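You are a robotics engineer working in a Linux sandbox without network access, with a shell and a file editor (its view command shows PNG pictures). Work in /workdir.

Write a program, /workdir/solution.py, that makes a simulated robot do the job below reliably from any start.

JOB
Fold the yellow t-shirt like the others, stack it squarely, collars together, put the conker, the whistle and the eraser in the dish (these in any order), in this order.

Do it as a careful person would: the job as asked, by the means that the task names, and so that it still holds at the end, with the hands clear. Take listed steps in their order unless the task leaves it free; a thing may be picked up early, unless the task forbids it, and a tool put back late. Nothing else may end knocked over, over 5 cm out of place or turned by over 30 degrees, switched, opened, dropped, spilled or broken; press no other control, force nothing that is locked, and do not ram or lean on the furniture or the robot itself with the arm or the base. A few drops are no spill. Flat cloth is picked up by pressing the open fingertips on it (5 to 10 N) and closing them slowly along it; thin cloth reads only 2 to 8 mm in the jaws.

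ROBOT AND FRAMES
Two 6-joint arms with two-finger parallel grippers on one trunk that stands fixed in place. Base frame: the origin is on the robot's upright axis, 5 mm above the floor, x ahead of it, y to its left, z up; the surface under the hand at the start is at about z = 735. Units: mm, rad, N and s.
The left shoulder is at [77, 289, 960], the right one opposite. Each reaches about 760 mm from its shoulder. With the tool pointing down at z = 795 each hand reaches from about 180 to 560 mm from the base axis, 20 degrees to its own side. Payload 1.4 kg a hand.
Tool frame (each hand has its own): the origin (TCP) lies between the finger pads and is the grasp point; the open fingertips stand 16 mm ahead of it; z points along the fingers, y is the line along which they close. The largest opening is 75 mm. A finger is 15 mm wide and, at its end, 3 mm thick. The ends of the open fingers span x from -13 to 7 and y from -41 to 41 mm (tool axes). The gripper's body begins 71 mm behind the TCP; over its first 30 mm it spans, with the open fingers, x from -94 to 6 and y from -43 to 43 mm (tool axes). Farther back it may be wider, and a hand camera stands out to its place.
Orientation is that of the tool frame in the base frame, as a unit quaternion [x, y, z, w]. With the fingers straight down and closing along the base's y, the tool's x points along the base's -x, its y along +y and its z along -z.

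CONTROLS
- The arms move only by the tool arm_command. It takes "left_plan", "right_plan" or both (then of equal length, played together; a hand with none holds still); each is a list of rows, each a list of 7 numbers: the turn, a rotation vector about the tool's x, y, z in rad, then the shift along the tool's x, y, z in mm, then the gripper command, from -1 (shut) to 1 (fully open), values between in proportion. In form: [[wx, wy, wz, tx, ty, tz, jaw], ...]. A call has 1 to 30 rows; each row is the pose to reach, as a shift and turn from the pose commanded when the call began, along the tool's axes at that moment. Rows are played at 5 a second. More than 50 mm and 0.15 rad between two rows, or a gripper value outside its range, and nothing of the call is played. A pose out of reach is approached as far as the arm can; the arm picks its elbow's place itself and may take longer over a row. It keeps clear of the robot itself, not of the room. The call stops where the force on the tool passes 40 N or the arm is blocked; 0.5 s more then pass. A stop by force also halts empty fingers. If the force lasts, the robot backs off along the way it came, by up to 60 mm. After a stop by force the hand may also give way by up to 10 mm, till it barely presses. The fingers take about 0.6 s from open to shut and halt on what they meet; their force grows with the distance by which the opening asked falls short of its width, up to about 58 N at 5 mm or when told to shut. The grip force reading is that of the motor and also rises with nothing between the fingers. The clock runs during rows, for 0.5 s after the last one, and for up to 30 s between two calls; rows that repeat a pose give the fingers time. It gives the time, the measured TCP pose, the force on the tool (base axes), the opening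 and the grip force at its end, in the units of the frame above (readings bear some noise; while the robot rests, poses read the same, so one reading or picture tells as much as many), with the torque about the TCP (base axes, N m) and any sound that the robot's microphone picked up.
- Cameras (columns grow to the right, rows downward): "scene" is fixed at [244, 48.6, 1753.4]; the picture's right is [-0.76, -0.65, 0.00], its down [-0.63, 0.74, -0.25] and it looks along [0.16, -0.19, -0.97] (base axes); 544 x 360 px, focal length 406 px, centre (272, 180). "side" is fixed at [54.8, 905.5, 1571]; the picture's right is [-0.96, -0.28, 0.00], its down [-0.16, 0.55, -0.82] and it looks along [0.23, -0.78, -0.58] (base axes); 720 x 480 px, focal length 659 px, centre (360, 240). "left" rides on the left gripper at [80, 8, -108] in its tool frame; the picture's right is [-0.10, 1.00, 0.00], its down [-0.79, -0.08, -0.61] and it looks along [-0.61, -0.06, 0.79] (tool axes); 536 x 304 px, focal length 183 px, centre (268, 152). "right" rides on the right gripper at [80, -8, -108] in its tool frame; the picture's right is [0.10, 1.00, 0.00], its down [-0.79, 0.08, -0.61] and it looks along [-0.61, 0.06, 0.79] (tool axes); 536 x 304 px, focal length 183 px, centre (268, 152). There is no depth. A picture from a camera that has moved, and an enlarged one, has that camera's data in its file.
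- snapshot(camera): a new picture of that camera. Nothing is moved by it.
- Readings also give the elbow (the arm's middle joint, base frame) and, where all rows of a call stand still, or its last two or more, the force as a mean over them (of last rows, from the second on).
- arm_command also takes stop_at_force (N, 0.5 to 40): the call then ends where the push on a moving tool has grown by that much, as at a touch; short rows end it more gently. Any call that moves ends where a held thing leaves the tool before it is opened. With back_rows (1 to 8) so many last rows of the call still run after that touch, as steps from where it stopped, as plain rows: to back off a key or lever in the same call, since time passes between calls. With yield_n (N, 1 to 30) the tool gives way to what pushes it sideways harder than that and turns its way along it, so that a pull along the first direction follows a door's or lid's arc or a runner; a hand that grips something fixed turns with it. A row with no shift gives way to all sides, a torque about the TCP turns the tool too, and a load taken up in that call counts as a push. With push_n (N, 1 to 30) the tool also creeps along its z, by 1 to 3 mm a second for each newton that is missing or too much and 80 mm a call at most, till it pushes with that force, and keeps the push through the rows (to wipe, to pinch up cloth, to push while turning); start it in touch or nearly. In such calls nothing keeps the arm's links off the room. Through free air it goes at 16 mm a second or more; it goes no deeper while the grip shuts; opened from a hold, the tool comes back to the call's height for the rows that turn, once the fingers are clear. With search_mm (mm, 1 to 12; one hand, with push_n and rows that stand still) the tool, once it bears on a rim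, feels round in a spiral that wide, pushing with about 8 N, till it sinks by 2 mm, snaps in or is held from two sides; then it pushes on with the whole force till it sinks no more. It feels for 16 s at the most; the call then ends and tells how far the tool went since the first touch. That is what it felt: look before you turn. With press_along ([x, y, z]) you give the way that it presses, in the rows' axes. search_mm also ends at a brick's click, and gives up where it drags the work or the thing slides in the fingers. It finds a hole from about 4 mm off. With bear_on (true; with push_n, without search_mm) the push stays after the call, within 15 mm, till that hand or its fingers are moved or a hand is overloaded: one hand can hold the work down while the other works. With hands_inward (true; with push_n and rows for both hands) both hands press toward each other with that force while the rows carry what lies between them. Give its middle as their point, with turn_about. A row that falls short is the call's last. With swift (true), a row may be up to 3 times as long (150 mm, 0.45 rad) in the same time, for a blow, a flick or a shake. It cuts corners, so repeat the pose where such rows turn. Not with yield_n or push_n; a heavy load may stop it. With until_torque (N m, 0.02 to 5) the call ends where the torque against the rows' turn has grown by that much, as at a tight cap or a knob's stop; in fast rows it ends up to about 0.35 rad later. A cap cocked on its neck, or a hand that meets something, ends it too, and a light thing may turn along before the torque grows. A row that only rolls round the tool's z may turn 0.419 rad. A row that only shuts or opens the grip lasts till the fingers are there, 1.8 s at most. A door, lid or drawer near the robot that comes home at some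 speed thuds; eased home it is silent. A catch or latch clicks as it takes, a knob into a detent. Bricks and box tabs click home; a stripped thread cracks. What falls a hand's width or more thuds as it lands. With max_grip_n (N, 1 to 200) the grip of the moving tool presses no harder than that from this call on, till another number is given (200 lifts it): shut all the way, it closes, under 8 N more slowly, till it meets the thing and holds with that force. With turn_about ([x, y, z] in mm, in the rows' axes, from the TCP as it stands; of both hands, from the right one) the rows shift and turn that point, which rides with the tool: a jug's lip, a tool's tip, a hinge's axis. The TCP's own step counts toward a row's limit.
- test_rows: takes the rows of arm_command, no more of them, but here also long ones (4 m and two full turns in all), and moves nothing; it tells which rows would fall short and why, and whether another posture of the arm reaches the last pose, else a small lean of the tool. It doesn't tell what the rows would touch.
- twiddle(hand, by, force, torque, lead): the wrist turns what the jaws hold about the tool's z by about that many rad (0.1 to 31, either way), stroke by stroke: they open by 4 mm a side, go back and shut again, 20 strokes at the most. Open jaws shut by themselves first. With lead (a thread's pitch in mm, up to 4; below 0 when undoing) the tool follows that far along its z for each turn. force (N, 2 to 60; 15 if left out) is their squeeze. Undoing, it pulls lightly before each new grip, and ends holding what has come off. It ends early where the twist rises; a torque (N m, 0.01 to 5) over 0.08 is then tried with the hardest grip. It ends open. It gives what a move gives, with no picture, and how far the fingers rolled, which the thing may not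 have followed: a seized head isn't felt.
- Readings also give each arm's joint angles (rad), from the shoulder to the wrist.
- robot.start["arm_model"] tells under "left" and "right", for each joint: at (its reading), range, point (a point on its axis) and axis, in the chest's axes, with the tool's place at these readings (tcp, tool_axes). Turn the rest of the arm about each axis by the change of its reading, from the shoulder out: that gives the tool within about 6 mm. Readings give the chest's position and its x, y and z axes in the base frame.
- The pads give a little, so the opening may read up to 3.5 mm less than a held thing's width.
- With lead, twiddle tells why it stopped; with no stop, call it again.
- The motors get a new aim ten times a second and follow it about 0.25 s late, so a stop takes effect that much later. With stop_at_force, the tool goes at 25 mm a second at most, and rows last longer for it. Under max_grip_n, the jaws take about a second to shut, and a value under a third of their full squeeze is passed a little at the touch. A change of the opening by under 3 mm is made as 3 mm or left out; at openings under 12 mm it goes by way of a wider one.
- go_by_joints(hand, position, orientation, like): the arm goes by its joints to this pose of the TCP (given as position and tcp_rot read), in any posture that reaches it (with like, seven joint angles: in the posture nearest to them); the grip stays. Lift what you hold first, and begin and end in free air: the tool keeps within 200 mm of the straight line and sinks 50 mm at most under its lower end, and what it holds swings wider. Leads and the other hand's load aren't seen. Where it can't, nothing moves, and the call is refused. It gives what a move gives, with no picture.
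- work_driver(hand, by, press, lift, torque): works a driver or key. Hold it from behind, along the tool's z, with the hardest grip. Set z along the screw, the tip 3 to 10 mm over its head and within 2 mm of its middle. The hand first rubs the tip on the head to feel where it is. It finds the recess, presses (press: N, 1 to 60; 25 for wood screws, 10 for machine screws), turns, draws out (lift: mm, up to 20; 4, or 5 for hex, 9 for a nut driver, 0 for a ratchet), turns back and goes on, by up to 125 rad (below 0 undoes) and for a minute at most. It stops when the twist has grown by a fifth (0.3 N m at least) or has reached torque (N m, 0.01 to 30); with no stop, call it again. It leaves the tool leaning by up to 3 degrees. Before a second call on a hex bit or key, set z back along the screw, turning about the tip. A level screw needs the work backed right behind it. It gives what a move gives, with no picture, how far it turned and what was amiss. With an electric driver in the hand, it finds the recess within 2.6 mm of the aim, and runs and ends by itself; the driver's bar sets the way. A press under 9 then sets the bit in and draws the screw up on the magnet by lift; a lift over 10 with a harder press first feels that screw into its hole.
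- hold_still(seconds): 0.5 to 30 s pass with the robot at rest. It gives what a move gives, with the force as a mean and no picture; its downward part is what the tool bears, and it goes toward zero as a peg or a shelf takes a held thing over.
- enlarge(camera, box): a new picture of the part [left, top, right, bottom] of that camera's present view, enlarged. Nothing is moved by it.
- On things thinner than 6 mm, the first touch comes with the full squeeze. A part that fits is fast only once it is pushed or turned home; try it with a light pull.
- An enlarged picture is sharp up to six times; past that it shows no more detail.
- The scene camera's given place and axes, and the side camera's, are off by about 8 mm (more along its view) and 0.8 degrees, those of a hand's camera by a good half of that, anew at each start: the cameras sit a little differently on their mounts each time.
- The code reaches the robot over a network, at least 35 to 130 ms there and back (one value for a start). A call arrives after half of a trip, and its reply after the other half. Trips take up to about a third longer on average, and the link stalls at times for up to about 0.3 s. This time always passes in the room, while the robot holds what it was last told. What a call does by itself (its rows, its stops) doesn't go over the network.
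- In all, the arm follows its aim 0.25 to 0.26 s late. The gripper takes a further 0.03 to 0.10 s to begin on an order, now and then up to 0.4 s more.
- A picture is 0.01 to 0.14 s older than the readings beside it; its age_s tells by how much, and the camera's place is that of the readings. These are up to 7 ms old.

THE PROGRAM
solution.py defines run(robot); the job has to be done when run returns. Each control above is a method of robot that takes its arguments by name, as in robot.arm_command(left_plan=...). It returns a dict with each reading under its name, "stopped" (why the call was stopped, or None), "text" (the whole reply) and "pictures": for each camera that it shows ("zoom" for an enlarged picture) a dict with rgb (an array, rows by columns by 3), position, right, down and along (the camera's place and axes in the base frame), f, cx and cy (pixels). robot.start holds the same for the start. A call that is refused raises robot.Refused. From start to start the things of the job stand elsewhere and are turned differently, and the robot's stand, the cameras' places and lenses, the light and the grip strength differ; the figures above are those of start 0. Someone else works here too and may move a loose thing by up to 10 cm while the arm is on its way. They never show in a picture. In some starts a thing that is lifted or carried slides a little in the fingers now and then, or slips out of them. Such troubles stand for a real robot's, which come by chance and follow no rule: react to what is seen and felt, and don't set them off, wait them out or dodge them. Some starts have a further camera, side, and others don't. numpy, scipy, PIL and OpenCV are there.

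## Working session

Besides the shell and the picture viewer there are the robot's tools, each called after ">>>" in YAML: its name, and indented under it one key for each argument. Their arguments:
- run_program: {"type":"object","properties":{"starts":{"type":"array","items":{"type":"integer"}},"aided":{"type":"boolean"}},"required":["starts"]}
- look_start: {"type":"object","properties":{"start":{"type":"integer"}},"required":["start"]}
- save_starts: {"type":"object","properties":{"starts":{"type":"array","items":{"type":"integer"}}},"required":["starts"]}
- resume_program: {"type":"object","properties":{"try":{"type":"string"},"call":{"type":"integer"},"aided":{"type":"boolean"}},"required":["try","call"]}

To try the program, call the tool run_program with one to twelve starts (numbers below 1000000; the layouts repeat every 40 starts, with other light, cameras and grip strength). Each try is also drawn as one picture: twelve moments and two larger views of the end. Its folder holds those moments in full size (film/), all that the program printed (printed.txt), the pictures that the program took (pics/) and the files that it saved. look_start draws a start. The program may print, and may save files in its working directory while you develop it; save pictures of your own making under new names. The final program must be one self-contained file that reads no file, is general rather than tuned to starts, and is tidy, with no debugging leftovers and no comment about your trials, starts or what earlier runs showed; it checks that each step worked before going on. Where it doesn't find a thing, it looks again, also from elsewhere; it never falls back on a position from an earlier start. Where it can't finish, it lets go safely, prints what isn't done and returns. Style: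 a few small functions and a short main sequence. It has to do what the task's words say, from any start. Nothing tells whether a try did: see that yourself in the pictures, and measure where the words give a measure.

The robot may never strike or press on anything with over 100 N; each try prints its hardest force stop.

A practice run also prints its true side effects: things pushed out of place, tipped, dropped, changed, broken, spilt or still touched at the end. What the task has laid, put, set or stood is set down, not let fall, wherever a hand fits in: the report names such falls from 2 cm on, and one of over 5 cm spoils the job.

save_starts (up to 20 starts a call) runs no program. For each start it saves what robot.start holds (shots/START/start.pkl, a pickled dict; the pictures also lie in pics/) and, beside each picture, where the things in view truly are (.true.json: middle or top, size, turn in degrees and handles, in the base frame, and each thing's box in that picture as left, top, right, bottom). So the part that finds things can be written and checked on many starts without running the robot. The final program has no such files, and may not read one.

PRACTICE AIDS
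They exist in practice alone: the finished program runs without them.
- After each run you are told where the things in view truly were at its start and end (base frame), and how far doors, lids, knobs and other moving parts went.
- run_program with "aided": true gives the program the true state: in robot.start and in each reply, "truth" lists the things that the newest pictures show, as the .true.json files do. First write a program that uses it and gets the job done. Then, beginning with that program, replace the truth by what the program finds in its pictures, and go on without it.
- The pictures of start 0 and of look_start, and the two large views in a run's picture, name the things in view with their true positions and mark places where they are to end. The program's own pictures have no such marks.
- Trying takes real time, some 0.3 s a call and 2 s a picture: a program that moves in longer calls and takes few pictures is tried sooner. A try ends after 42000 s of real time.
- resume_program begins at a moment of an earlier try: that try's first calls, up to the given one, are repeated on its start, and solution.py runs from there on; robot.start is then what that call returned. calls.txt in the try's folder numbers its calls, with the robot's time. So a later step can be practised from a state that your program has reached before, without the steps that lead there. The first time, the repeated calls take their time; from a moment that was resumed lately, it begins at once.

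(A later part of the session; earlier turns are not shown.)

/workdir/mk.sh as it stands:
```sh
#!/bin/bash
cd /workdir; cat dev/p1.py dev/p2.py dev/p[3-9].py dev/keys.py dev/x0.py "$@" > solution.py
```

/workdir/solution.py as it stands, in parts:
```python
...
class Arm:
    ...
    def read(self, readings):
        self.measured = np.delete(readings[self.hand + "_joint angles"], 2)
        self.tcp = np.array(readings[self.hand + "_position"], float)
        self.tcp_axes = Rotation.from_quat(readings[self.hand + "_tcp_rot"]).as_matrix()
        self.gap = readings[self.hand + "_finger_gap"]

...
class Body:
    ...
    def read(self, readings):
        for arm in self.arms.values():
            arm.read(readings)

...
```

```bash
cd /workdir && cat dev/p3.py dev/p4.py dev/p5.py
```

```text
# ---------------------------------------------------------------- getting ready

def ready_pose(hand):
    return Pose(np.array([370.0, 330.0 * SIDE[hand], 995.0]), tool_axes(5 * SIDE[hand], 20))


def parked_pose(hand):
    return Pose(np.array([130.0, 620.0 * SIDE[hand], 995.0]), tool_axes(78 * SIDE[hand], 20))


def get_ready(body, hands=HANDS):
    body.swing(**{hand: ready_pose(hand) for hand in hands})


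def park(body, hands=HANDS):
    """Take the hands out of the scene camera's view of the work."""
    hands = [hand for hand in hands if distance(body.arms[hand].tip, parked_pose(hand).tip) > 40]
    if hands:
        get_ready(body, hands)
        body.swing(**{hand: parked_pose(hand) for hand in hands})


def look_round(eyes, hands):
    """Pictures of the table from the hands, each held high at three places."""
    body = eyes.body
    for hand in hands:
        get_ready(body, [hand])
        for bearing in np.array([0, -25, -50]) * SIDE[hand]:
            tip = MOUNT[hand] + 380 * level(bearing) - 20 * UP
            body.swing(**{hand: body.arms[hand].leaned(tip, tool_axes(bearing, -15), OPEN)})
            yield eyes.look(hand)
        park(body, [hand])


# Views of the spread shirt: the fingertips in its frame, then the tool's heading and tilt.
GAUGE_VIEWS = {
    "left": [(250, 0, 200, 0, 0), (120, 0, 150, 0, -15), (250, -100, 150, -30, 20),
             (330, -94, 60, 0, 40), (215, 0, 60, -60, 20), (215, 0, 60, 60, 0)],
    "right": [(100, -250, 200, 45, 20), (150, -330, 120, 0, 0), (150, -330, 120, 120, 0),
              (100, -250, 120, 70, 10), (215, -190, 90, 45, 40), (60, -110, 90, 75, 40)],
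}


def calibrate(body, eyes):
    """Find the shirt, and learn from it how the arms and the cameras are off."""
    park(body)
    picture = eyes.take("scene")
    shirt = spot_shirt([picture]) or spot_shirt([picture, *look_round(eyes, HANDS)])
    if not shirt:
        raise Trouble("no spread yellow t-shirt is to be seen")
    views = [(picture, *register(picture, shirt))]
    for hand, arm in body.arms.items():
        get_ready(body, [hand])
        for count, (*place, heading, tilt) in enumerate(GAUGE_VIEWS[hand]):
            body.glide(240, **{hand: arm.leaned(shirt.at(*place), tool_axes(heading, tilt), OPEN)})
            picture = eyes.take(hand)
            views.append((picture, *register(picture, shirt)))
            if count % 3 == 2:
                shirt = adjust(eyes, shirt, views)
        park(body, [hand])
    return shirt


# ---------------------------------------------------------------- what else is on the table

def rectangle(length, width):
    return mirrored([(-length / 2, width / 2), (length / 2, width / 2)])


Kind = namedtuple("Kind", "length width height colour")
PILE = Kind(222, 180, 62, "green")
DISH = Kind(125, 105, 28, "dish")
DISH_LINES = {("dish", "table"): dotted(rectangle(DISH.length, DISH.width), DISH.height - 2)}
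DISH_FLOOR = 4.0
THING_COUNT = 3
THING_HEIGHT = 22.0
GRASP_HEIGHT = 4.0
TRUNK_FRONT = 172.0


class Scene:
    """What has been seen on the table: the pile, the dish and the small things."""

    def __init__(self, robot):
        self.body = Body(robot)
        self.eyes = Eyes(self.body)
        self.height, self.pile_height = TABLE_HEIGHT, PILE.height
        self.pile = self.dish = None
        self.things = []

    def find(self, picture, kind):
        """The frame, on the table, of the pile or the dish; None if the picture doesn't show it whole."""
        for blob in picture.blobs(kind.colour, self.height + 0.85 * kind.height):
            if abs(blob.length / kind.length - 1) < 0.13 and abs(blob.width / kind.width - 1) < 0.13:
                return Frame(blob.frame.at(0, 0, -0.85 * kind.height), blob.frame.heading)
        return None

    def find_things(self, picture):
        """The brown, red and pink patches that lie in the dish, or near it with table all round them."""
        ground = picture.mask("table") | picture.mask("dish")
        ring = 38 * np.array([[level(angle) for angle in range(0, 360, 10)]])
        near = [blob for blob in picture.blobs("warm", self.height + THING_HEIGHT / 2)
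                if blob.width > 12 and blob.length > 20 and distance(blob.core, self.dish.origin) < 480]
        return [blob._replace(points=thinned(blob.points, 4)) for blob in near
                if self.in_dish(blob) or blob.length < 105 and picture.sample(ground, blob.core + ring).mean() > 0.25]

    def in_dish(self, thing):
        return np.all(np.abs(self.dish.local(thing.core)[:2]) < [DISH.length / 2, DISH.width / 2])

    def loose(self):
        return [thing for thing in self.things if not self.in_dish(thing)]

    def note(self, picture):
        self.pile = self.find(picture, PILE) or self.pile
        self.dish = self.find(picture, DISH) or self.dish
        return self.pile and self.dish

    def survey(self, expected=0):
        """Look over the table; from the hands too if the pile, the dish or so many loose things aren't seen."""
        park(self.body)
        if not any(map(self.note, chain([self.eyes.look("scene")], look_round(self.eyes, HANDS[::-1])))):
            raise Trouble("the pile or the dish is not to be seen")
        park(self.body)
        close = self.eyes.close_up(self.dish.origin + [60, 130, 0], 330)
        self.note(close)
        self.things = []
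        for picture in chain([close], look_round(self.eyes, HANDS[::-1])):
            self.things += [thing for thing in self.find_things(picture)
                            if all(distance(thing.core, known.core) > 25 for known in self.things)]
            if len(self.loose()) >= expected or len(self.things) >= THING_COUNT:
                break
        park(self.body)

    def obstacles(self):
        """Points on top of what a hand must not touch."""
        pile = self.pile.world(dotted(rectangle(PILE.length + 20, PILE.width + 20), self.pile_height)[::10])
        dish = self.dish.world(dotted(rectangle(DISH.length - 6, DISH.width - 6), DISH.height)[::5])
        return np.vstack([pile, dish, *(thing.points + THING_HEIGHT / 2 * UP for thing in self.things)])


class Floor(Chart):
    """How far each place on the table is from its edge, and from all on it but the small things and the shirt."""

    def __init__(self, scene, shirt):
        super().__init__(Frame(np.array([500.0, 50.0, scene.height]), 0.0), 400, 550, 2.0)
        free = np.uint8(self.share(scene.eyes.look("scene"), "table") > 0.5)
        cv2.fillPoly(free, [self.cells(shirt.world(dotted(SHIRT, 0)))], 1)
        for thing in scene.things:
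            cv2.circle(free, self.cells(thing.frame.origin).tolist(), 15, 1, -1)
        self.room = self.step * cv2.distanceTransform(np.uint8(shrunk(grown(free, 4), 4)), cv2.DIST_L2, 5)

    def room_at(self, points):
        column, row = self.cells(points).T
        return self.room[row, column]


def clearance(pose, obstacles, held=()):
    """How far the hand, and the points it holds, keep from the trunk, the obstacles and all under them."""
    half = pose.jaw / 2
    one_side = [(-2, half, -4, 6), (-8, half + 4, -25, 10), (-22, half + 12, -55, 20), (-84, 45, -102, 18),
                (-12, 45, -102, 18)]
    balls = np.array([*one_side, *np.multiply(one_side, [1, -1, 1, 1]), (*BOOM, 30), *((*point, 1) for point in held)])
    centres = pose.tip + balls[:, :3] @ pose.axes.T
    apart = centres[:, None] - obstacles
    apart[..., 2] = np.maximum(apart[..., 2], 0)
    return (np.minimum(np.sqrt((apart**2).sum(axis=2).min(axis=1)), centres[:, 0] - TRUNK_FRONT) - balls[:, 3]).min()


def best(options, otherwise):
    """The choice with the highest merit, of (merit, choice) pairs."""
    if not options:
        raise Trouble(otherwise)
    return max(options, key=lambda option: option[0])[1]


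def lowest(axes):
    """How far over a surface the fingertips must stay for the hand's camera to clear it."""
    return max(46 - (axes @ BOOM)[2], 0)


def let_go(scene):
    """Lower what the hands hold, open them and lift them clear."""
    body = scene.body
    holding = [arm for arm in body.arms.values() if arm.jaw == 0 and arm.gap > EMPTY]
    if holding:
        near_pile = any(arm.gap < THIN and distance(arm.tip[:2], scene.pile.origin[:2]) < 280 for arm in holding)
        height = scene.height + 10 + near_pile * scene.pile_height
        with suppress(Trouble):
            body.glide(80, **{arm.hand: arm.above(arm.goal, min(height + lowest(arm.goal.axes) - arm.tip[2], 0))
                              for arm in holding})
    for hand, arm in body.arms.items():
        with suppress(Trouble):
            body.glide(**{hand: [arm.goal._replace(jaw=min(arm.gap + 15, OPEN), press=0.0)] * 2})
    with suppress(Trouble):
        body.glide(**{hand: arm.above(arm.goal, np.clip(950 - arm.tip[2], 0, 130)) for hand, arm in body.arms.items()})


# ---------------------------------------------------------------- moving the small things

def plan_grasp(scene, thing, hands):
    """The arm, pose and tilt for taking a thing at its thickest place."""
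    obstacles, options = scene.obstacles(), []
    for hand, heading in product(hands, thing.frame.heading + np.arange(0, 360, 15)):
        arm, frame = scene.body.arms[hand], Frame(thing.core, heading)
        along, across, _ = frame.local(thing.points).T
        band = across[abs(along) < abs(along).min() + 9]
        tip = frame.at(-2, (band.max() + band.min()) / 2, GRASP_HEIGHT - THING_HEIGHT / 2)
        for tilt, spare in product((0, 10, -10, 20, -20, 30, 37), (36, 20)):
            pose = Pose(tip, tool_axes(heading, tilt), min(np.ptp(band) + spare, OPEN))
            if arm.reaches(tip, pose.axes, 0.12):
                awkward = np.ptp(band) / 3 + np.ptp(across) / 6 + abs(tilt) / 10 + abs(arm.solve(tip, pose.axes)[5])
                options.append((min(clearance(pose, obstacles), 10) + spare / 5 - awkward, (arm, pose, tilt)))
    return best(options, "a small thing is out of reach")


def approach(scene, thing, hands):
    """Bring a hand over a thing and look at it from there: (the thing as now seen, arm, grasp, tilt)."""
    body = scene.body
    arm, pose, tilt = plan_grasp(scene, thing, hands)
    get_ready(body, [arm.hand])
    for _ in range(3):
        body.swing(**{arm.hand: arm.above(pose, 140)})
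        body.glide(**{arm.hand: arm.above(pose, 55)})
        apart = [(distance(other.core, thing.core), other) for other in scene.find_things(scene.eyes.look(arm.hand))]
        thing = best([(-gap, other) for gap, other in apart if gap < 25], "a small thing is no longer where it was")
        hovering, (_, pose, tilt) = pose, plan_grasp(scene, thing, [arm.hand])
        if np.linalg.norm(turn_of(pose.axes @ hovering.axes.T)) < 0.8:
            break
        body.glide(**{arm.hand: arm.above(hovering, 140)})
    else:
        body.swing(**{arm.hand: arm.above(pose, 140)})
    return thing, arm, pose, tilt


def take(scene, thing, hands):
    """Grasp a thing: (arm, tilt, the thing's points in the tool's axes)."""
    scene.things = [other for other in scene.things if other is not thing]
    thing, arm, pose, tilt = approach(scene, thing, hands)
    shut = pose._replace(jaw=0)
    scene.body.glide(80, **{arm.hand: [arm.above(pose, 40), pose, pose, shut, shut]})
    if arm.gap < THIN:
        raise Trouble("the fingers missed a small thing")
    return arm, tilt, (thinned(thing.points, 6) - pose.tip) @ pose.axes


def plan_setting(scene, arm, tilt, held, spots):
    """The pose that sets what is held on one of the spots, given as (point, merit), where there is room."""
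    middle = (held.min(axis=0) + held.max(axis=0)) / 2
    obstacles, options = scene.obstacles(), []
    for (point, merit), angle, more in product(spots, range(0, 360, 15), (0, 12, -12, 24)):
        axes = tool_axes(scene.dish.heading + angle, tilt + more)
        pose = Pose(point - axes @ middle * [1, 1, 0] + GRASP_HEIGHT * UP, axes, arm.gap + 10)
        if tilt + more < 38 and arm.reaches(pose.tip, axes, 0.12):
            awkward = abs(more) / 6 + np.ptp(held @ axes.T @ level(scene.dish.heading + 90)) / 3
            options.append((min(clearance(pose, obstacles, held), 8) + merit - awkward, pose))
    return best(options, "no place for a small thing is in reach")


def carry_over(scene, arm, end, held):
    """Carry what is held to above a pose, no higher than needed to clear all that is on the way."""
    obstacles = scene.obstacles()
    tips, joints = np.linspace(arm.goal.tip, end.tip, 16), np.linspace(arm.joints, arm.solve(end.tip, end.axes), 16)
    way = [Pose(np.r_[tip[:2], end.tip[2]], forward(arm.hand, own + arm.offsets)[1], 0) for tip, own in zip(tips, joints)]
    for height in (40, 60, 85, 110, 135):
        raised = [arm.above(pose, height) for pose in way]
        if min(clearance(pose._replace(jaw=arm.gap), obstacles, held) for pose in raised) > 14:
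            break
    scene.body.glide(100, **{arm.hand: raised})
    if arm.gap < THIN / 2:
        raise Slipped("a small thing slipped out of the fingers")


def set_down(body, arm, pose):
    shut = pose._replace(jaw=0)
    body.glide(70, **{arm.hand: [arm.above(shut, 36), shut, shut._replace(press=1.5), pose, pose, pose, arm.above(pose, 50)]})
    body.glide(**{arm.hand: arm.above(pose, 140)})


def dish_spots(dish, thing):
    """Places in the dish: the long things lie side by side at one end, the round one at the other."""
    dish = Frame(dish.origin, dish.heading % 180)
    slots = [(-21, -19), (-21, 19)] if thing.length > 1.4 * thing.width else [(31, 0)]
    return [(dish.at(along + ahead, left + aside, DISH_FLOOR), -np.hypot(ahead, aside) / 3)
            for (along, left), ahead, aside in product(slots, (-4, 0, 4), (-4, 0, 4))]


def put_in_dish(scene, thing):
    """Carry a thing over the dish, see from there where the dish is, and set the thing into it."""
    arms = scene.body.arms
    hands = [hand for hand in HANDS if arms[hand].stretch(scene.dish.origin) < 520]
    arm, tilt, held = take(scene, thing, hands)
    for _ in range(3):
        pose = plan_setting(scene, arm, tilt, held, dish_spots(scene.dish, thing))
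        carry_over(scene, arm, pose, held)
        was, scene.dish = scene.dish, relocate([scene.eyes.look(arm.hand)], DISH_LINES, scene.dish) or scene.dish
        tip = scene.dish.world(was.local(pose.tip))
        if distance(tip, pose.tip) < 20:
            break
    set_down(scene.body, arm, arm.leaned(tip, pose.axes, pose.jaw))


def put_aside(scene, thing, places):
    """Move a thing to one of the places, given as (point, merit), well apart from the other things."""
    arm, tilt, held = take(scene, thing, HANDS)
    spots = [(point, merit + min([70, *(distance(point, other.core) for other in scene.things)]) / 4)
             for point, merit in places if arm.stretch(point) < 560]
    pose = plan_setting(scene, arm, tilt, held, sorted(spots, key=lambda spot: spot[1])[-25:])
    carry_over(scene, arm, pose, held)
    set_down(scene.body, arm, pose)


def attempt(scene, action, *arguments):
    """Try a move of a small thing, and tell whether it worked."""
    try:
        action(scene, *arguments)
        return True
    except Trouble as trouble:
        print("Trying again, as", trouble)
        let_go(scene)
        return False


def fill_dish(scene):
    """Put the small things in the dish one by one, looking anew after each."""
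    placed = 0
    for count in range(12):
        scene.survey(THING_COUNT - placed)
        loose = sorted(scene.loose(), key=lambda thing: distance(thing.core, scene.dish.origin))
        if not loose:
            break
        placed += attempt(scene, put_in_dish, loose[(count - placed) % len(loose)])
    if scene.loose() or max(placed, len(scene.things)) < THING_COUNT:
        raise Trouble("not all of them are seen to lie in it")
```

```bash
cd /workdir && cat dev/p6.py dev/x0.py dev/e9.py dev/e10.py
```

```text
# ---------------------------------------------------------------- holding cloth

# A place in the shirt's pattern; the tool's heading against the shirt's, its tilt, its cant and its opening;
# how far the hand moves toward the hem as it closes; and the least that the jaws read with all layers in them.
Grip = namedtuple("Grip", "along left heading tilt cant jaw sweep least")
PINCH_FORCE = 7.5


def cloth_pose(scene, arm, cloth, grip):
    """The pose nearest to a grip that is in reach and clear of all else."""
    obstacles, options = scene.obstacles(), []
    tip, cant = cloth.at(grip.along, grip.left, 2), turn(level(cloth.heading + 90) * np.radians(grip.cant))
    for askew, tilt in product(range(-50, 51, 5), range(0, 45, 2)):
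        pose = Pose(tip, cant @ tool_axes(cloth.heading + grip.heading + askew, tilt), grip.jaw)
        if arm.reaches(tip, pose.axes, 0.08):
            awkward = abs(askew) / 3 + abs(tilt - grip.tilt) / 2 + max(tilt - 38, 0)
            options.append((2 * min(clearance(pose, obstacles), 8) - awkward, pose))
    return best(options, f"the {arm.hand} hand cannot reach the shirt")


def hover(scene, cloth, lines, grips):
    """Bring the hands over their grips, and follow the cloth if they see it elsewhere: (cloth, poses)."""
    body = scene.body
    for _ in range(3):
        poses = {hand: cloth_pose(scene, arm, cloth, grips[hand]) for hand, arm in body.arms.items()}
        get_ready(body)
        body.swing(**{hand: arm.above(poses[hand], 130) for hand, arm in body.arms.items()})
        seen = relocate([scene.eyes.look(hand) for hand in HANDS], lines, cloth) or cloth
        if all(distance(seen.at(*grip[:2]), cloth.at(*grip[:2])) < 25 for grip in grips.values()):
            return cloth, poses
        cloth = seen
    raise Trouble("the shirt does not stay in one place")


def close_on(body, cloth, grips, poses, force):
    """Press the open fingertips on the cloth, close them slowly along it, and ease off."""
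    paths = {}
    for hand, pose in poses.items():
        sweep = -grips[hand].sweep * level(cloth.heading)
        paths[hand] = [body.arms[hand].above(pose, 3),
                       *(Pose(pose.tip + part * sweep, pose.axes, (1 - part) * pose.jaw, force)
                         for part in (*np.linspace(0, 1, 7), 1))]
    try:
        body.glide(80, **paths)
    except Slipped:
        body.glide(80, **{hand: path[-1:] * 4 for hand, path in paths.items()})
    body.glide(**{hand: body.arms[hand].above(body.arms[hand].goal, 3) for hand in poses})


def pinch(scene, cloth, lines, grips):
    """Take hold of the cloth with both hands; a hand that got too little of it tries again."""
    body = scene.body
    cloth, poses = hover(scene, cloth, lines, grips)
    for count in range(3):
        body.glide(200, **{hand: body.arms[hand].above(pose, 12 if count else 40) for hand, pose in poses.items()})
        close_on(body, cloth, grips, poses, PINCH_FORCE + count)
        poses = {hand: pose for hand, pose in poses.items()
                 if body.arms[hand].gap < (grips[hand].least if count < 2 else EMPTY)}
        if not poses:
            return cloth
        body.glide(**{hand: [pose._replace(jaw=jaw, press=PINCH_FORCE / 2) for jaw in np.linspace(0, pose.jaw, 4)]
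                      for hand, pose in poses.items()})
        poses = {hand: pose._replace(jaw=min(pose.jaw + 10, OPEN)) for hand, pose in poses.items()}
    raise Trouble("the fingers got no hold of the shirt")


def carry_cloth(body, speed, *pairs):
    body.follow(speed, *pairs)
    if min(body.left.gap, body.right.gap) < EMPTY:
        raise Slipped("the shirt slipped out of the fingers")


def release(body):
    """Open both hands a little and draw them back along the fingers, then up."""
    paths = {}
    for hand, arm in body.arms.items():
        pose = arm.goal._replace(jaw=25)
        back = arm.leaned(pose.tip - 35 * pose.axes[:, 2], pose.axes)
        paths[hand] = [pose, pose, back, arm.leaned(back.tip + 90 * UP - 20 * level(arm.bearing(back.tip)), back.axes)]
    body.glide(100, **paths)
    get_ready(body, ["right"])
    park(body)


# ---------------------------------------------------------------- the fold across

CROSS_FOLD = 230  # from the hem
HANG = 208  # how far the doubled shirt hangs below the hands
SIDE_GRIPS = {hand: Grip(CROSS_FOLD, 142 * side, 85, 15, 0, 50, 0, EMPTY) for hand, side in SIDE.items()}
EDGE_GRIPS = {"left": Grip(CROSS_FOLD + 14, 92, 0, 32, 0, 55, 0, 3), "right": Grip(425, 77, 90, 30, 0, 62, 25, 3)}
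DOUBLED = mirrored([(CROSS_FOLD, 167), *SHIRT[1:5], (398, 166), (438, 166), *SHIRT[7:12]])
DOUBLED_LINES = {("yellow", "table"): dotted(DOUBLED, 6), ("print", "yellow"): dotted(APPLE, 10)}


def covered(doubled, points):
    along, left, _ = doubled.local(points).T
    return (along > CROSS_FOLD - 50) & (along < 495) & (abs(left) < 290)


def plan_doubled(scene, floor, places):
    """Where to lay the shirt doubled, with its collar to the right: on free table, in easy reach of both hands."""
    left, right, options = scene.body.left, scene.body.right, []
    footprint = np.array(list(product(range(CROSS_FOLD, 490, 15), range(-100, 261, 20), [0])))
    shoulder = EDGE_GRIPS["right"]
    for x, y, heading in product(range(440, 621, 10), range(-60, 241, 10), range(-100, -49, 10)):
        doubled = Frame(Frame(np.array([x, y, scene.height]), heading).at(-shoulder.along, -shoulder.left), heading)
        first, last = (doubled.at(along, SIDE_GRIPS["right"].left) for along in (CROSS_FOLD + HANG, CROSS_FOLD))
        strains = [2 * (right.stretch(doubled.at(*shoulder[:2])) - 595), right.stretch(last) - 620, 2 * (285 - last[0]),
                   2 * (285 - first[0]), left.stretch(doubled.at(*EDGE_GRIPS["left"][:2])) - 490]
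        in_the_way = sum(covered(doubled, thing.core) for thing in scene.things)
        no_room = max(15 * in_the_way - np.sum(~covered(doubled, places + [0, 15, 0])), 0)
        cost = np.sum(np.maximum(strains, 0) ** 2) / 40 + 4 * np.sum(floor.room_at(doubled.world(footprint)) == 0)
        options.append((y / 100 - abs(heading + 80) / 10 - cost - 25 * in_the_way - 6 * no_room, doubled))
    return best(options, "there is no room for folding")


def make_room(scene, shirt):
    """Choose the place for the doubled shirt, and set aside the small things that lie there."""
    floor = Floor(scene, shirt)
    grid = np.array(list(product(range(270, 500, 20), range(-400, 200, 20), [scene.height])))
    places = grid[(floor.room_at(grid) > 28) & (shirt.local(grid)[:, 1] < -290)]
    doubled = plan_doubled(scene, floor, places)
    places = places[~covered(doubled, places + [0, 15, 0])]
    merits = np.minimum(floor.room_at(places), 45) / 3 - distance(places, scene.dish.origin) / 100
    for count in range(6):
        in_the_way = [thing for thing in scene.loose() if covered(doubled, thing.core)]
        if not in_the_way or not len(places):
            break
        attempt(scene, put_aside, in_the_way[count % len(in_the_way)], list(zip(places, merits)))
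        scene.survey()
    return doubled


def bring_near(scene, shirt):
    """Slide the shirt with the left fingertips till the right hand reaches its side."""
    body, left = scene.body, scene.body.left
    for _ in range(3):
        too_far = body.right.stretch(shirt.at(*SIDE_GRIPS["right"][:2])) - 632
        if too_far < 0:
            break
        start, shift = shirt.at(170, -110, 2), (1.25 * too_far + 30) * level(-125)
        first, last = (left.leaned(tip, tool_axes(left.bearing(start)), OPEN) for tip in (start, start + shift))
        get_ready(body, ["left"])
        body.glide(200, left=left.above(first, 40))
        body.glide(80, left=[left.above(first, 3), first._replace(press=5), last._replace(press=5), last,
                             left.above(last, 60)])
        park(body)
        expected = Frame(shirt.origin + 0.8 * shift, shirt.heading)
        shirt = relocate([scene.eyes.look("scene")], SHIRT_LINES, expected) or expected
    return shirt


def fold_across(scene, shirt, doubled):
    """Lift the shirt by its middle, so that it hangs double, and lay it down with the hem half underneath."""
    body = scene.body
    shirt = pinch(scene, shirt, SHIRT_LINES, SIDE_GRIPS)
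    askew = {hand: heading_of(-arm.goal.axes[:, 0]) - shirt.heading for hand, arm in body.arms.items()}

    def pair(frame, along, height, lean):
        headings = {"left": max(frame.heading + askew["left"], -40), "right": max(frame.heading + askew["right"], 70)}
        return {hand: arm.leaned(frame.at(along, SIDE_GRIPS[hand].left, height), tool_axes(headings[hand]), by=lean)
                for hand, arm in body.arms.items()}

    collar = CROSS_FOLD + HANG + 16
    start, end = Frame(shirt.at(CROSS_FOLD, 0), shirt.heading), Frame(doubled.at(collar, 0), doubled.heading)
    last = pair(doubled, CROSS_FOLD + 14, 10, 38)
    last["right"] = body.right.above(last["right"], lowest(last["right"].axes))
    carry_cloth(body, 160, pair(start, 0, 110, 50), *(pair(frame, 0, HANG + 45, 65) for frame in start.toward(end, 5)))
    carry_cloth(body, 110, pair(end, 0, HANG, 65), pair(end, 80 - HANG, 80, 55), last)
    release(body)
    seen = (relocate([scene.eyes.close_up(doubled.at(335, 0), 290)], DOUBLED_LINES, doubled)
            or relocate(list(look_round(scene.eyes, ["left"])), DOUBLED_LINES, doubled))
    if not seen:
        raise Trouble("the fold across did not come out flat")
    return seen


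# ---------------------------------------------------------------- the sides, folded under on the pile

FOLDED_HEIGHT = 38.0
# The left hand's way over the pile: toward the collar, to the left, and above the pile's top.
WAY = np.array([(-87.0, 155, 340), (-87, -85, 170), (-91, 20, 88), (-95, 80, 28)])
FULL_STRETCH = 775.0


def edge_pair(body, frame, span, height, roll):
    """The hands on the left edge's fold line; the left one rolls about that line, so its pleat isn't twisted."""
    left, tip, tilt = body.left, frame.at(0, 0, height), EDGE_GRIPS["left"].tilt
    rolled = [turn(level(frame.heading) * np.radians(-angle)) @ tool_axes(frame.heading, tilt)
              for angle in np.arange(roll, 92, 2)]
    stretched = turn(UP * np.radians(left.bearing(tip) - frame.heading + 90 - tilt)) @ rolled[-1]
    axes = next((axes for axes in rolled if left.reaches(tip, axes, 0.08)), stretched if roll > 50 else rolled[0])
    aloft = np.clip((height - 120) / 110, 0, 1)
    return {"left": left.leaned(tip, axes),
            "right": body.right.leaned(frame.at(span, -17, height + 6 * aloft), tool_axes(frame.heading + 80, 14 + 12 * aloft))}


def fold_onto_pile(scene, doubled):
    """Hang the doubled shirt from its left edge, trail its right side onto the pile, and come back over it."""
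    body, left, right, pile = scene.body, scene.body.left, scene.body.right, scene.pile
    pinch(scene, doubled, DOUBLED_LINES, EDGE_GRIPS)
    span, way = distance(left.goal.tip, right.goal.tip) + 4, WAY + PILE.height * UP
    while left.stretch(pile.world(way[1])) > FULL_STRETCH and way[1, 1] < -40:
        way[1] += [0, 2, 0.7]
    start = Frame(np.r_[left.goal.tip[:2], scene.height], doubled.heading)
    over = [Frame(pile.at(along, across), pile.heading) for along, across, _ in way]
    flight = [edge_pair(body, frame, span, way[0, 2] + 10, 15 * k) for k, frame in enumerate(start.toward(over[0], 5))]
    laying = [edge_pair(body, frame, span, height, 60) for frame, height in zip(over, way[:, 2])]
    carry_cloth(body, 150, edge_pair(body, start, span, 110, 0), *flight[:-1], laying[0])
    carry_cloth(body, 100, laying[1])
    carry_cloth(body, 100, *laying[2:])
    parted = right.goal._replace(jaw=14)
    body.glide(60, right=[parted, parted, right.leaned(parted.tip + 40 * level(pile.heading), parted.axes)])
    release(body)
    scene.pile_height += FOLDED_HEIGHT


def lies_square(scene):
    """Whether the folded shirt's edges are seen within 25 mm of the pile's."""
    picture = scene.eyes.close_up(scene.pile.at(0, 0, scene.pile_height), 230)
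    blobs = [blob for blob in picture.blobs("yellow", scene.height + PILE.height + FOLDED_HEIGHT / 2)
             if distance(blob.core, scene.pile.origin) < 150]
    if not blobs:
        return False
    points = scene.pile.local(blobs[0].points)[:, :2]
    edges = np.array([points.max(axis=0), -points.min(axis=0)])
    return np.abs(edges - [PILE.length / 2 + 4, PILE.width / 2 + 4]).max() < 25


def run(robot):
    scene = Scene(robot)
    steps = ["folding and stacking the t-shirt", "putting the conker, the whistle and the eraser in the dish"]
    try:
        shirt = calibrate(scene.body, scene.eyes)
        scene.height = shirt.origin[2]
        scene.survey(THING_COUNT)
        place = make_room(scene, shirt)
        doubled = fold_across(scene, bring_near(scene, shirt), place)
        scene.survey()
        fold_onto_pile(scene, doubled)
        if not lies_square(scene):
            print("Not done: the t-shirt is on the pile, but its edges are not seen to lie square with it.")
        del steps[0]
        fill_dish(scene)
    except (Trouble, robot.Refused) as trouble:
        print(f"Not done: {', and '.join(steps)}; {trouble}.")
        with suppress(Trouble, robot.Refused):
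            let_go(scene)
            for hand in HANDS[::-1]:
                park(scene.body, [hand])

import sys,pickle,traceback
np.set_printoptions(precision=1,suppress=True,linewidth=200)
class X: pass
def truth_all(robot):
    T={}
    for c in('scene','side'):
        if c in X.cams:
            for t in robot.snapshot(camera=c).get('truth',[]): T[t['name']]=t
    return T
def true_shirt(T):
    t=T['yellow t-shirt']; c=np.array(t['own_corners']); o=(c[0]+c[1])/2; o[2]=T['conker']['foot_top_z'][0]
    return Frame(o,heading_of(np.array(t['neck'])-o))
def zoom(cam,P,rad,tag=None):
    if cam not in X.cams: return
    c=X.cams[cam]; d=np.asarray(P)-c['position']; z=d@c['along']; u,v=c['cx']+c['f']*(d@c['right'])/z,c['cy']+c['f']*(d@c['down'])/z
    r=rad*c['f']/z; H,W=c['rgb'].shape[:2]; r=min(r,H/2-1,W/3-1); u=np.clip(u,1.5*r,W-1.5*r); v=np.clip(v,r,H-r)
    try: rep=X.robot.enlarge(camera=cam,box=[int(u-1.5*r),int(v-r),int(u+1.5*r),int(v+r)])
    except X.robot.Refused as e: print('zoom refused',e); return
    if tag: cv2.imwrite(f'x_{tag}_{cam}.png',rep['pictures']['zoom']['rgb'][...,::-1])
    return rep
def snap(cam,tag):
    if cam=='side' and cam not in X.cams: return
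    rep=X.robot.snapshot(camera=cam); cv2.imwrite(f'x_{tag}_{cam}.png',rep['pictures'][cam]['rgb'][...,::-1]); return rep
def report(tag,rep,F):
    for t in (rep or {}).get('truth',[]):
        if t['name']=='yellow t-shirt':
            print('SHIRT',tag,'corners',F.local(np.array(t['own_corners'])).round().astype(int).tolist(),'neck',F.local(np.array(t['neck'])).round(),'top',round(t['top_z']-F.origin[2]),'open',t.get('lies_open'),'size',t.get('size')); pickle.dump(rep['truth'],open(tag+'.pkl','wb')); return t
def wrap(name,before=None,after=None):
    f=globals()[name]
    def g(*a,**k):
        if before: before(*a,**k)
        r=f(*a,**k)
        if after: after(r,*a,**k)
        return r
    globals()[name]=g
def top_view(scene,tag='top'):
    pic=X.eyes.close_up(scene.pile.at(0,0,70),230); ch=Chart(Frame(scene.pile.at(0,0,78),scene.pile.heading),160,150,1.0)
    im=np.uint8(pic.sample(pic.rgb,ch.points)).transpose(1,0,2)[::-1,::-1,::-1].copy()
    cv2.rectangle(im,(150-95,160-115),(150+95,160+115),(255,0,255),1); cv2.imwrite(f'x_{tag}.png',im)
    L=scene.pile.local(next(pic.blobs('yellow',scene.height+81)).points); print('FINAL',L.min(0)[:2].round(),L.max(0)[:2].round(),np.ptp(L,axis=0)[:2].round())
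def instrument():
    global spot_shirt,register,adjust,relocate,lies_square
    X.n=X.c=0
    def cal0(body,eyes): X.body,X.eyes=body,eyes
    def cal(shirt,body,eyes):
        if X.fake: return
        X.T=truth_all(X.robot); pickle.dump(list(X.T.values()),open('first.pkl','wb'))
        try: X.true=true_shirt(X.T)
        except KeyError: X.true=shirt
        print('CAL',shirt.origin-X.true.origin,round(shirt.heading-X.true.heading,1),np.degrees(body.left.offsets),np.degrees(body.right.offsets))
    wrap('calibrate',cal0,cal)
    wrap('plan_doubled',None,lambda h,scene,fl,pl:print('PLAN',h.at(425,77)[:2].round(),h.heading,'rS',round(X.body.right.stretch(h.at(425,77))),'block',sum(covered(h,t.core) for t in scene.things),'places',np.sum(~covered(h,pl+[0,15,0]))))
    wrap('look_round',lambda *a:None)
    if X.fake:
        X.T=truth_all(X.robot); spot_shirt=lambda p:true_shirt(X.T); register=lambda *a:(); adjust=lambda e,s,v:s; lies_square=lambda s:True
        real=relocate; relocate=lambda p,l,f:real(p,l,f) if l is DISH_LINES else f
        return
    fits=[]; wrap('fit_outline',None,lambda r,*a:fits.append(r[0]))
    def rel(r,p,l,f):
        name,at=('dish',(0,0)) if l is DISH_LINES else ('shirt',(230,0)) if l is SHIRT_LINES else ('half',(335,85))
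        print('SEEN',name,p[0].camera[0],round(max(fits)*12/sum(map(len,l.values())),1),r and f.local(r.at(*at))[:2].round(),r and round(r.heading-f.heading)); fits.clear()
    wrap('relocate',None,rel)
    def closed(r,body,cloth,grips,poses,force):
        for h,p in poses.items(): print('PINCH',h,body.arms[h].gap,round(heading_of(-p.axes[:,0])-cloth.heading),round(tilt_of(p.axes))); X.n+=1; X.pics and snap(h,'p%d'%X.n)
    wrap('close_on',None,closed)
    def carried(r,body,*a):
        X.c+=1; tag=['2hang',None,'6hang','7over',None][X.c-1]
        if not tag: print('HOLD',body.left.gap,body.right.gap)
        elif X.pics: zoom('side' if 'side' in X.cams else 'scene',(body.left.tip+body.right.tip)/2*[1,1,0]+[0,0,900],260,tag)
    wrap('carry_cloth',None,carried)
    wrap('fold_across',None,lambda h,*a:report('half',zoom('scene',h.at(335,0),290,'3half'),h))
    def stacked(r,scene,h): zoom('side',scene.pile.at(0,0,60),160,'9end'); report('end',zoom('scene',scene.pile.at(0,0,60),170,'9end'),scene.pile); top_view(scene)
    wrap('fold_onto_pile',None,stacked)
    def appr(r,scene,thing,hands): X.grasp=r; print('THING',r[1].hand[0],thing.core[:2].round(),round(thing.length),round(thing.width),(r[0].core-thing.core)[:2].round(),'h',round(heading_of(-r[2].axes[:,0])),r[3])
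    wrap('approach',None,appr)
    real_take=take
    def logged_take(*a):
        X.grasp=None
        try: return real_take(*a)
        finally:
            if X.grasp: _,arm,pose,_=X.grasp; print('GOT',arm.gap,((arm.tip-pose.tip)@pose.axes).round()); X.n+=1; (X.pics or arm.gap<THIN) and snap(arm.hand,'g%d'%X.n)
    globals()['take']=logged_take
    wrap('fill_dish',None,lambda r,scene:zoom('scene',scene.dish.origin,90,'dish'))
main=run
def run(robot):
    X.fake=type(robot).__name__=='Fake'
    if not X.fake: sys.stdout=open('out.txt','w',buffering=1)
    X.robot=robot; X.cams=robot.start['pictures']; X.id=start_id(robot); X.pics=True; keep=dict(globals())
    try: instrument(); experiment(robot)
    except Exception: traceback.print_exc(file=sys.stdout)
    sys.stdout=sys.__stdout__; globals().update(keep)

def experiment(robot): main(robot)

def experiment(robot):
    scene=Scene(robot); shirt=calibrate(scene.body,scene.eyes); scene.height=shirt.origin[2]; scene.survey(3)
    if X.id in(1,3,5,6,12,19) or X.fake:
        for k,p in enumerate(look_round(scene.eyes,HANDS[::-1])):
            cv2.imwrite(f'x_round{k}.png',p.rgb[...,::-1]); F=[scene.find(p,PILE),scene.find(p,DISH)]
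            print('ROUND',k,[f and (f.origin-g.origin)[:2].round().tolist() for f,g in zip(F,(scene.pile,scene.dish))],[round(min(distance(t.core,o.core) for o in scene.things)) for t in scene.find_things(p)])
    make_room(scene,shirt); scene.pile_height+=38; fill_dish(scene)
```

```bash
cd /workdir && ./mk.sh dev/e10.py && python3 -c "import ast;ast.parse(open('solution.py').read())" && cat tools/sum.sh && cat dev/keys.py | cut -c1-300
```

```text
#!/bin/bash
cd /workdir; for d in $(ls -d runs/$1_start* | sort -V); do echo -n "== ${d##*start} "; grep -v -E "^None|^CAL|^  File|^    |^Traceback|^THING|^PLAN|^SHOULDER|^FAR 0.0|${2:-XXX}" $d/out.txt | uniq | sed -E 's/ +/ /g; s/\. / /g; s/\.\]/]/g; s/, /,/g; s/PINCH (.)[a-z]*/P\1/; s/SHIRT //; s/ corners / /; s/ size None//; s/open //' | cut -c1-190 | tr '\n' '|'; echo; done
KEYS={244.0: 0, 288.2: 1, 217.4: 2, 300.8: 3, 880.2: 4, 328.1: 5, 138.5: 6, 161.8: 7, 324.4: 8, 100.5: 9, 109.5: 10, 656.5: 11, 410.4: 12, 225.0: 13, 35.1: 14, 336.0: 15, 305.8: 16, 794.6: 17, 877.0: 18, 222.1: 19, 204.7: 41, 277.3: 42, 298.3: 46, 203.3: 49, 343.9: 52, 248.8: 54, 478.9: 59, 175.4: 8
def start_id(robot):
    p=robot.start['pictures'].get('scene') or robot.snapshot(camera='scene')['pictures']['scene']
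    return KEYS.get(float(p['position'][0]))
```

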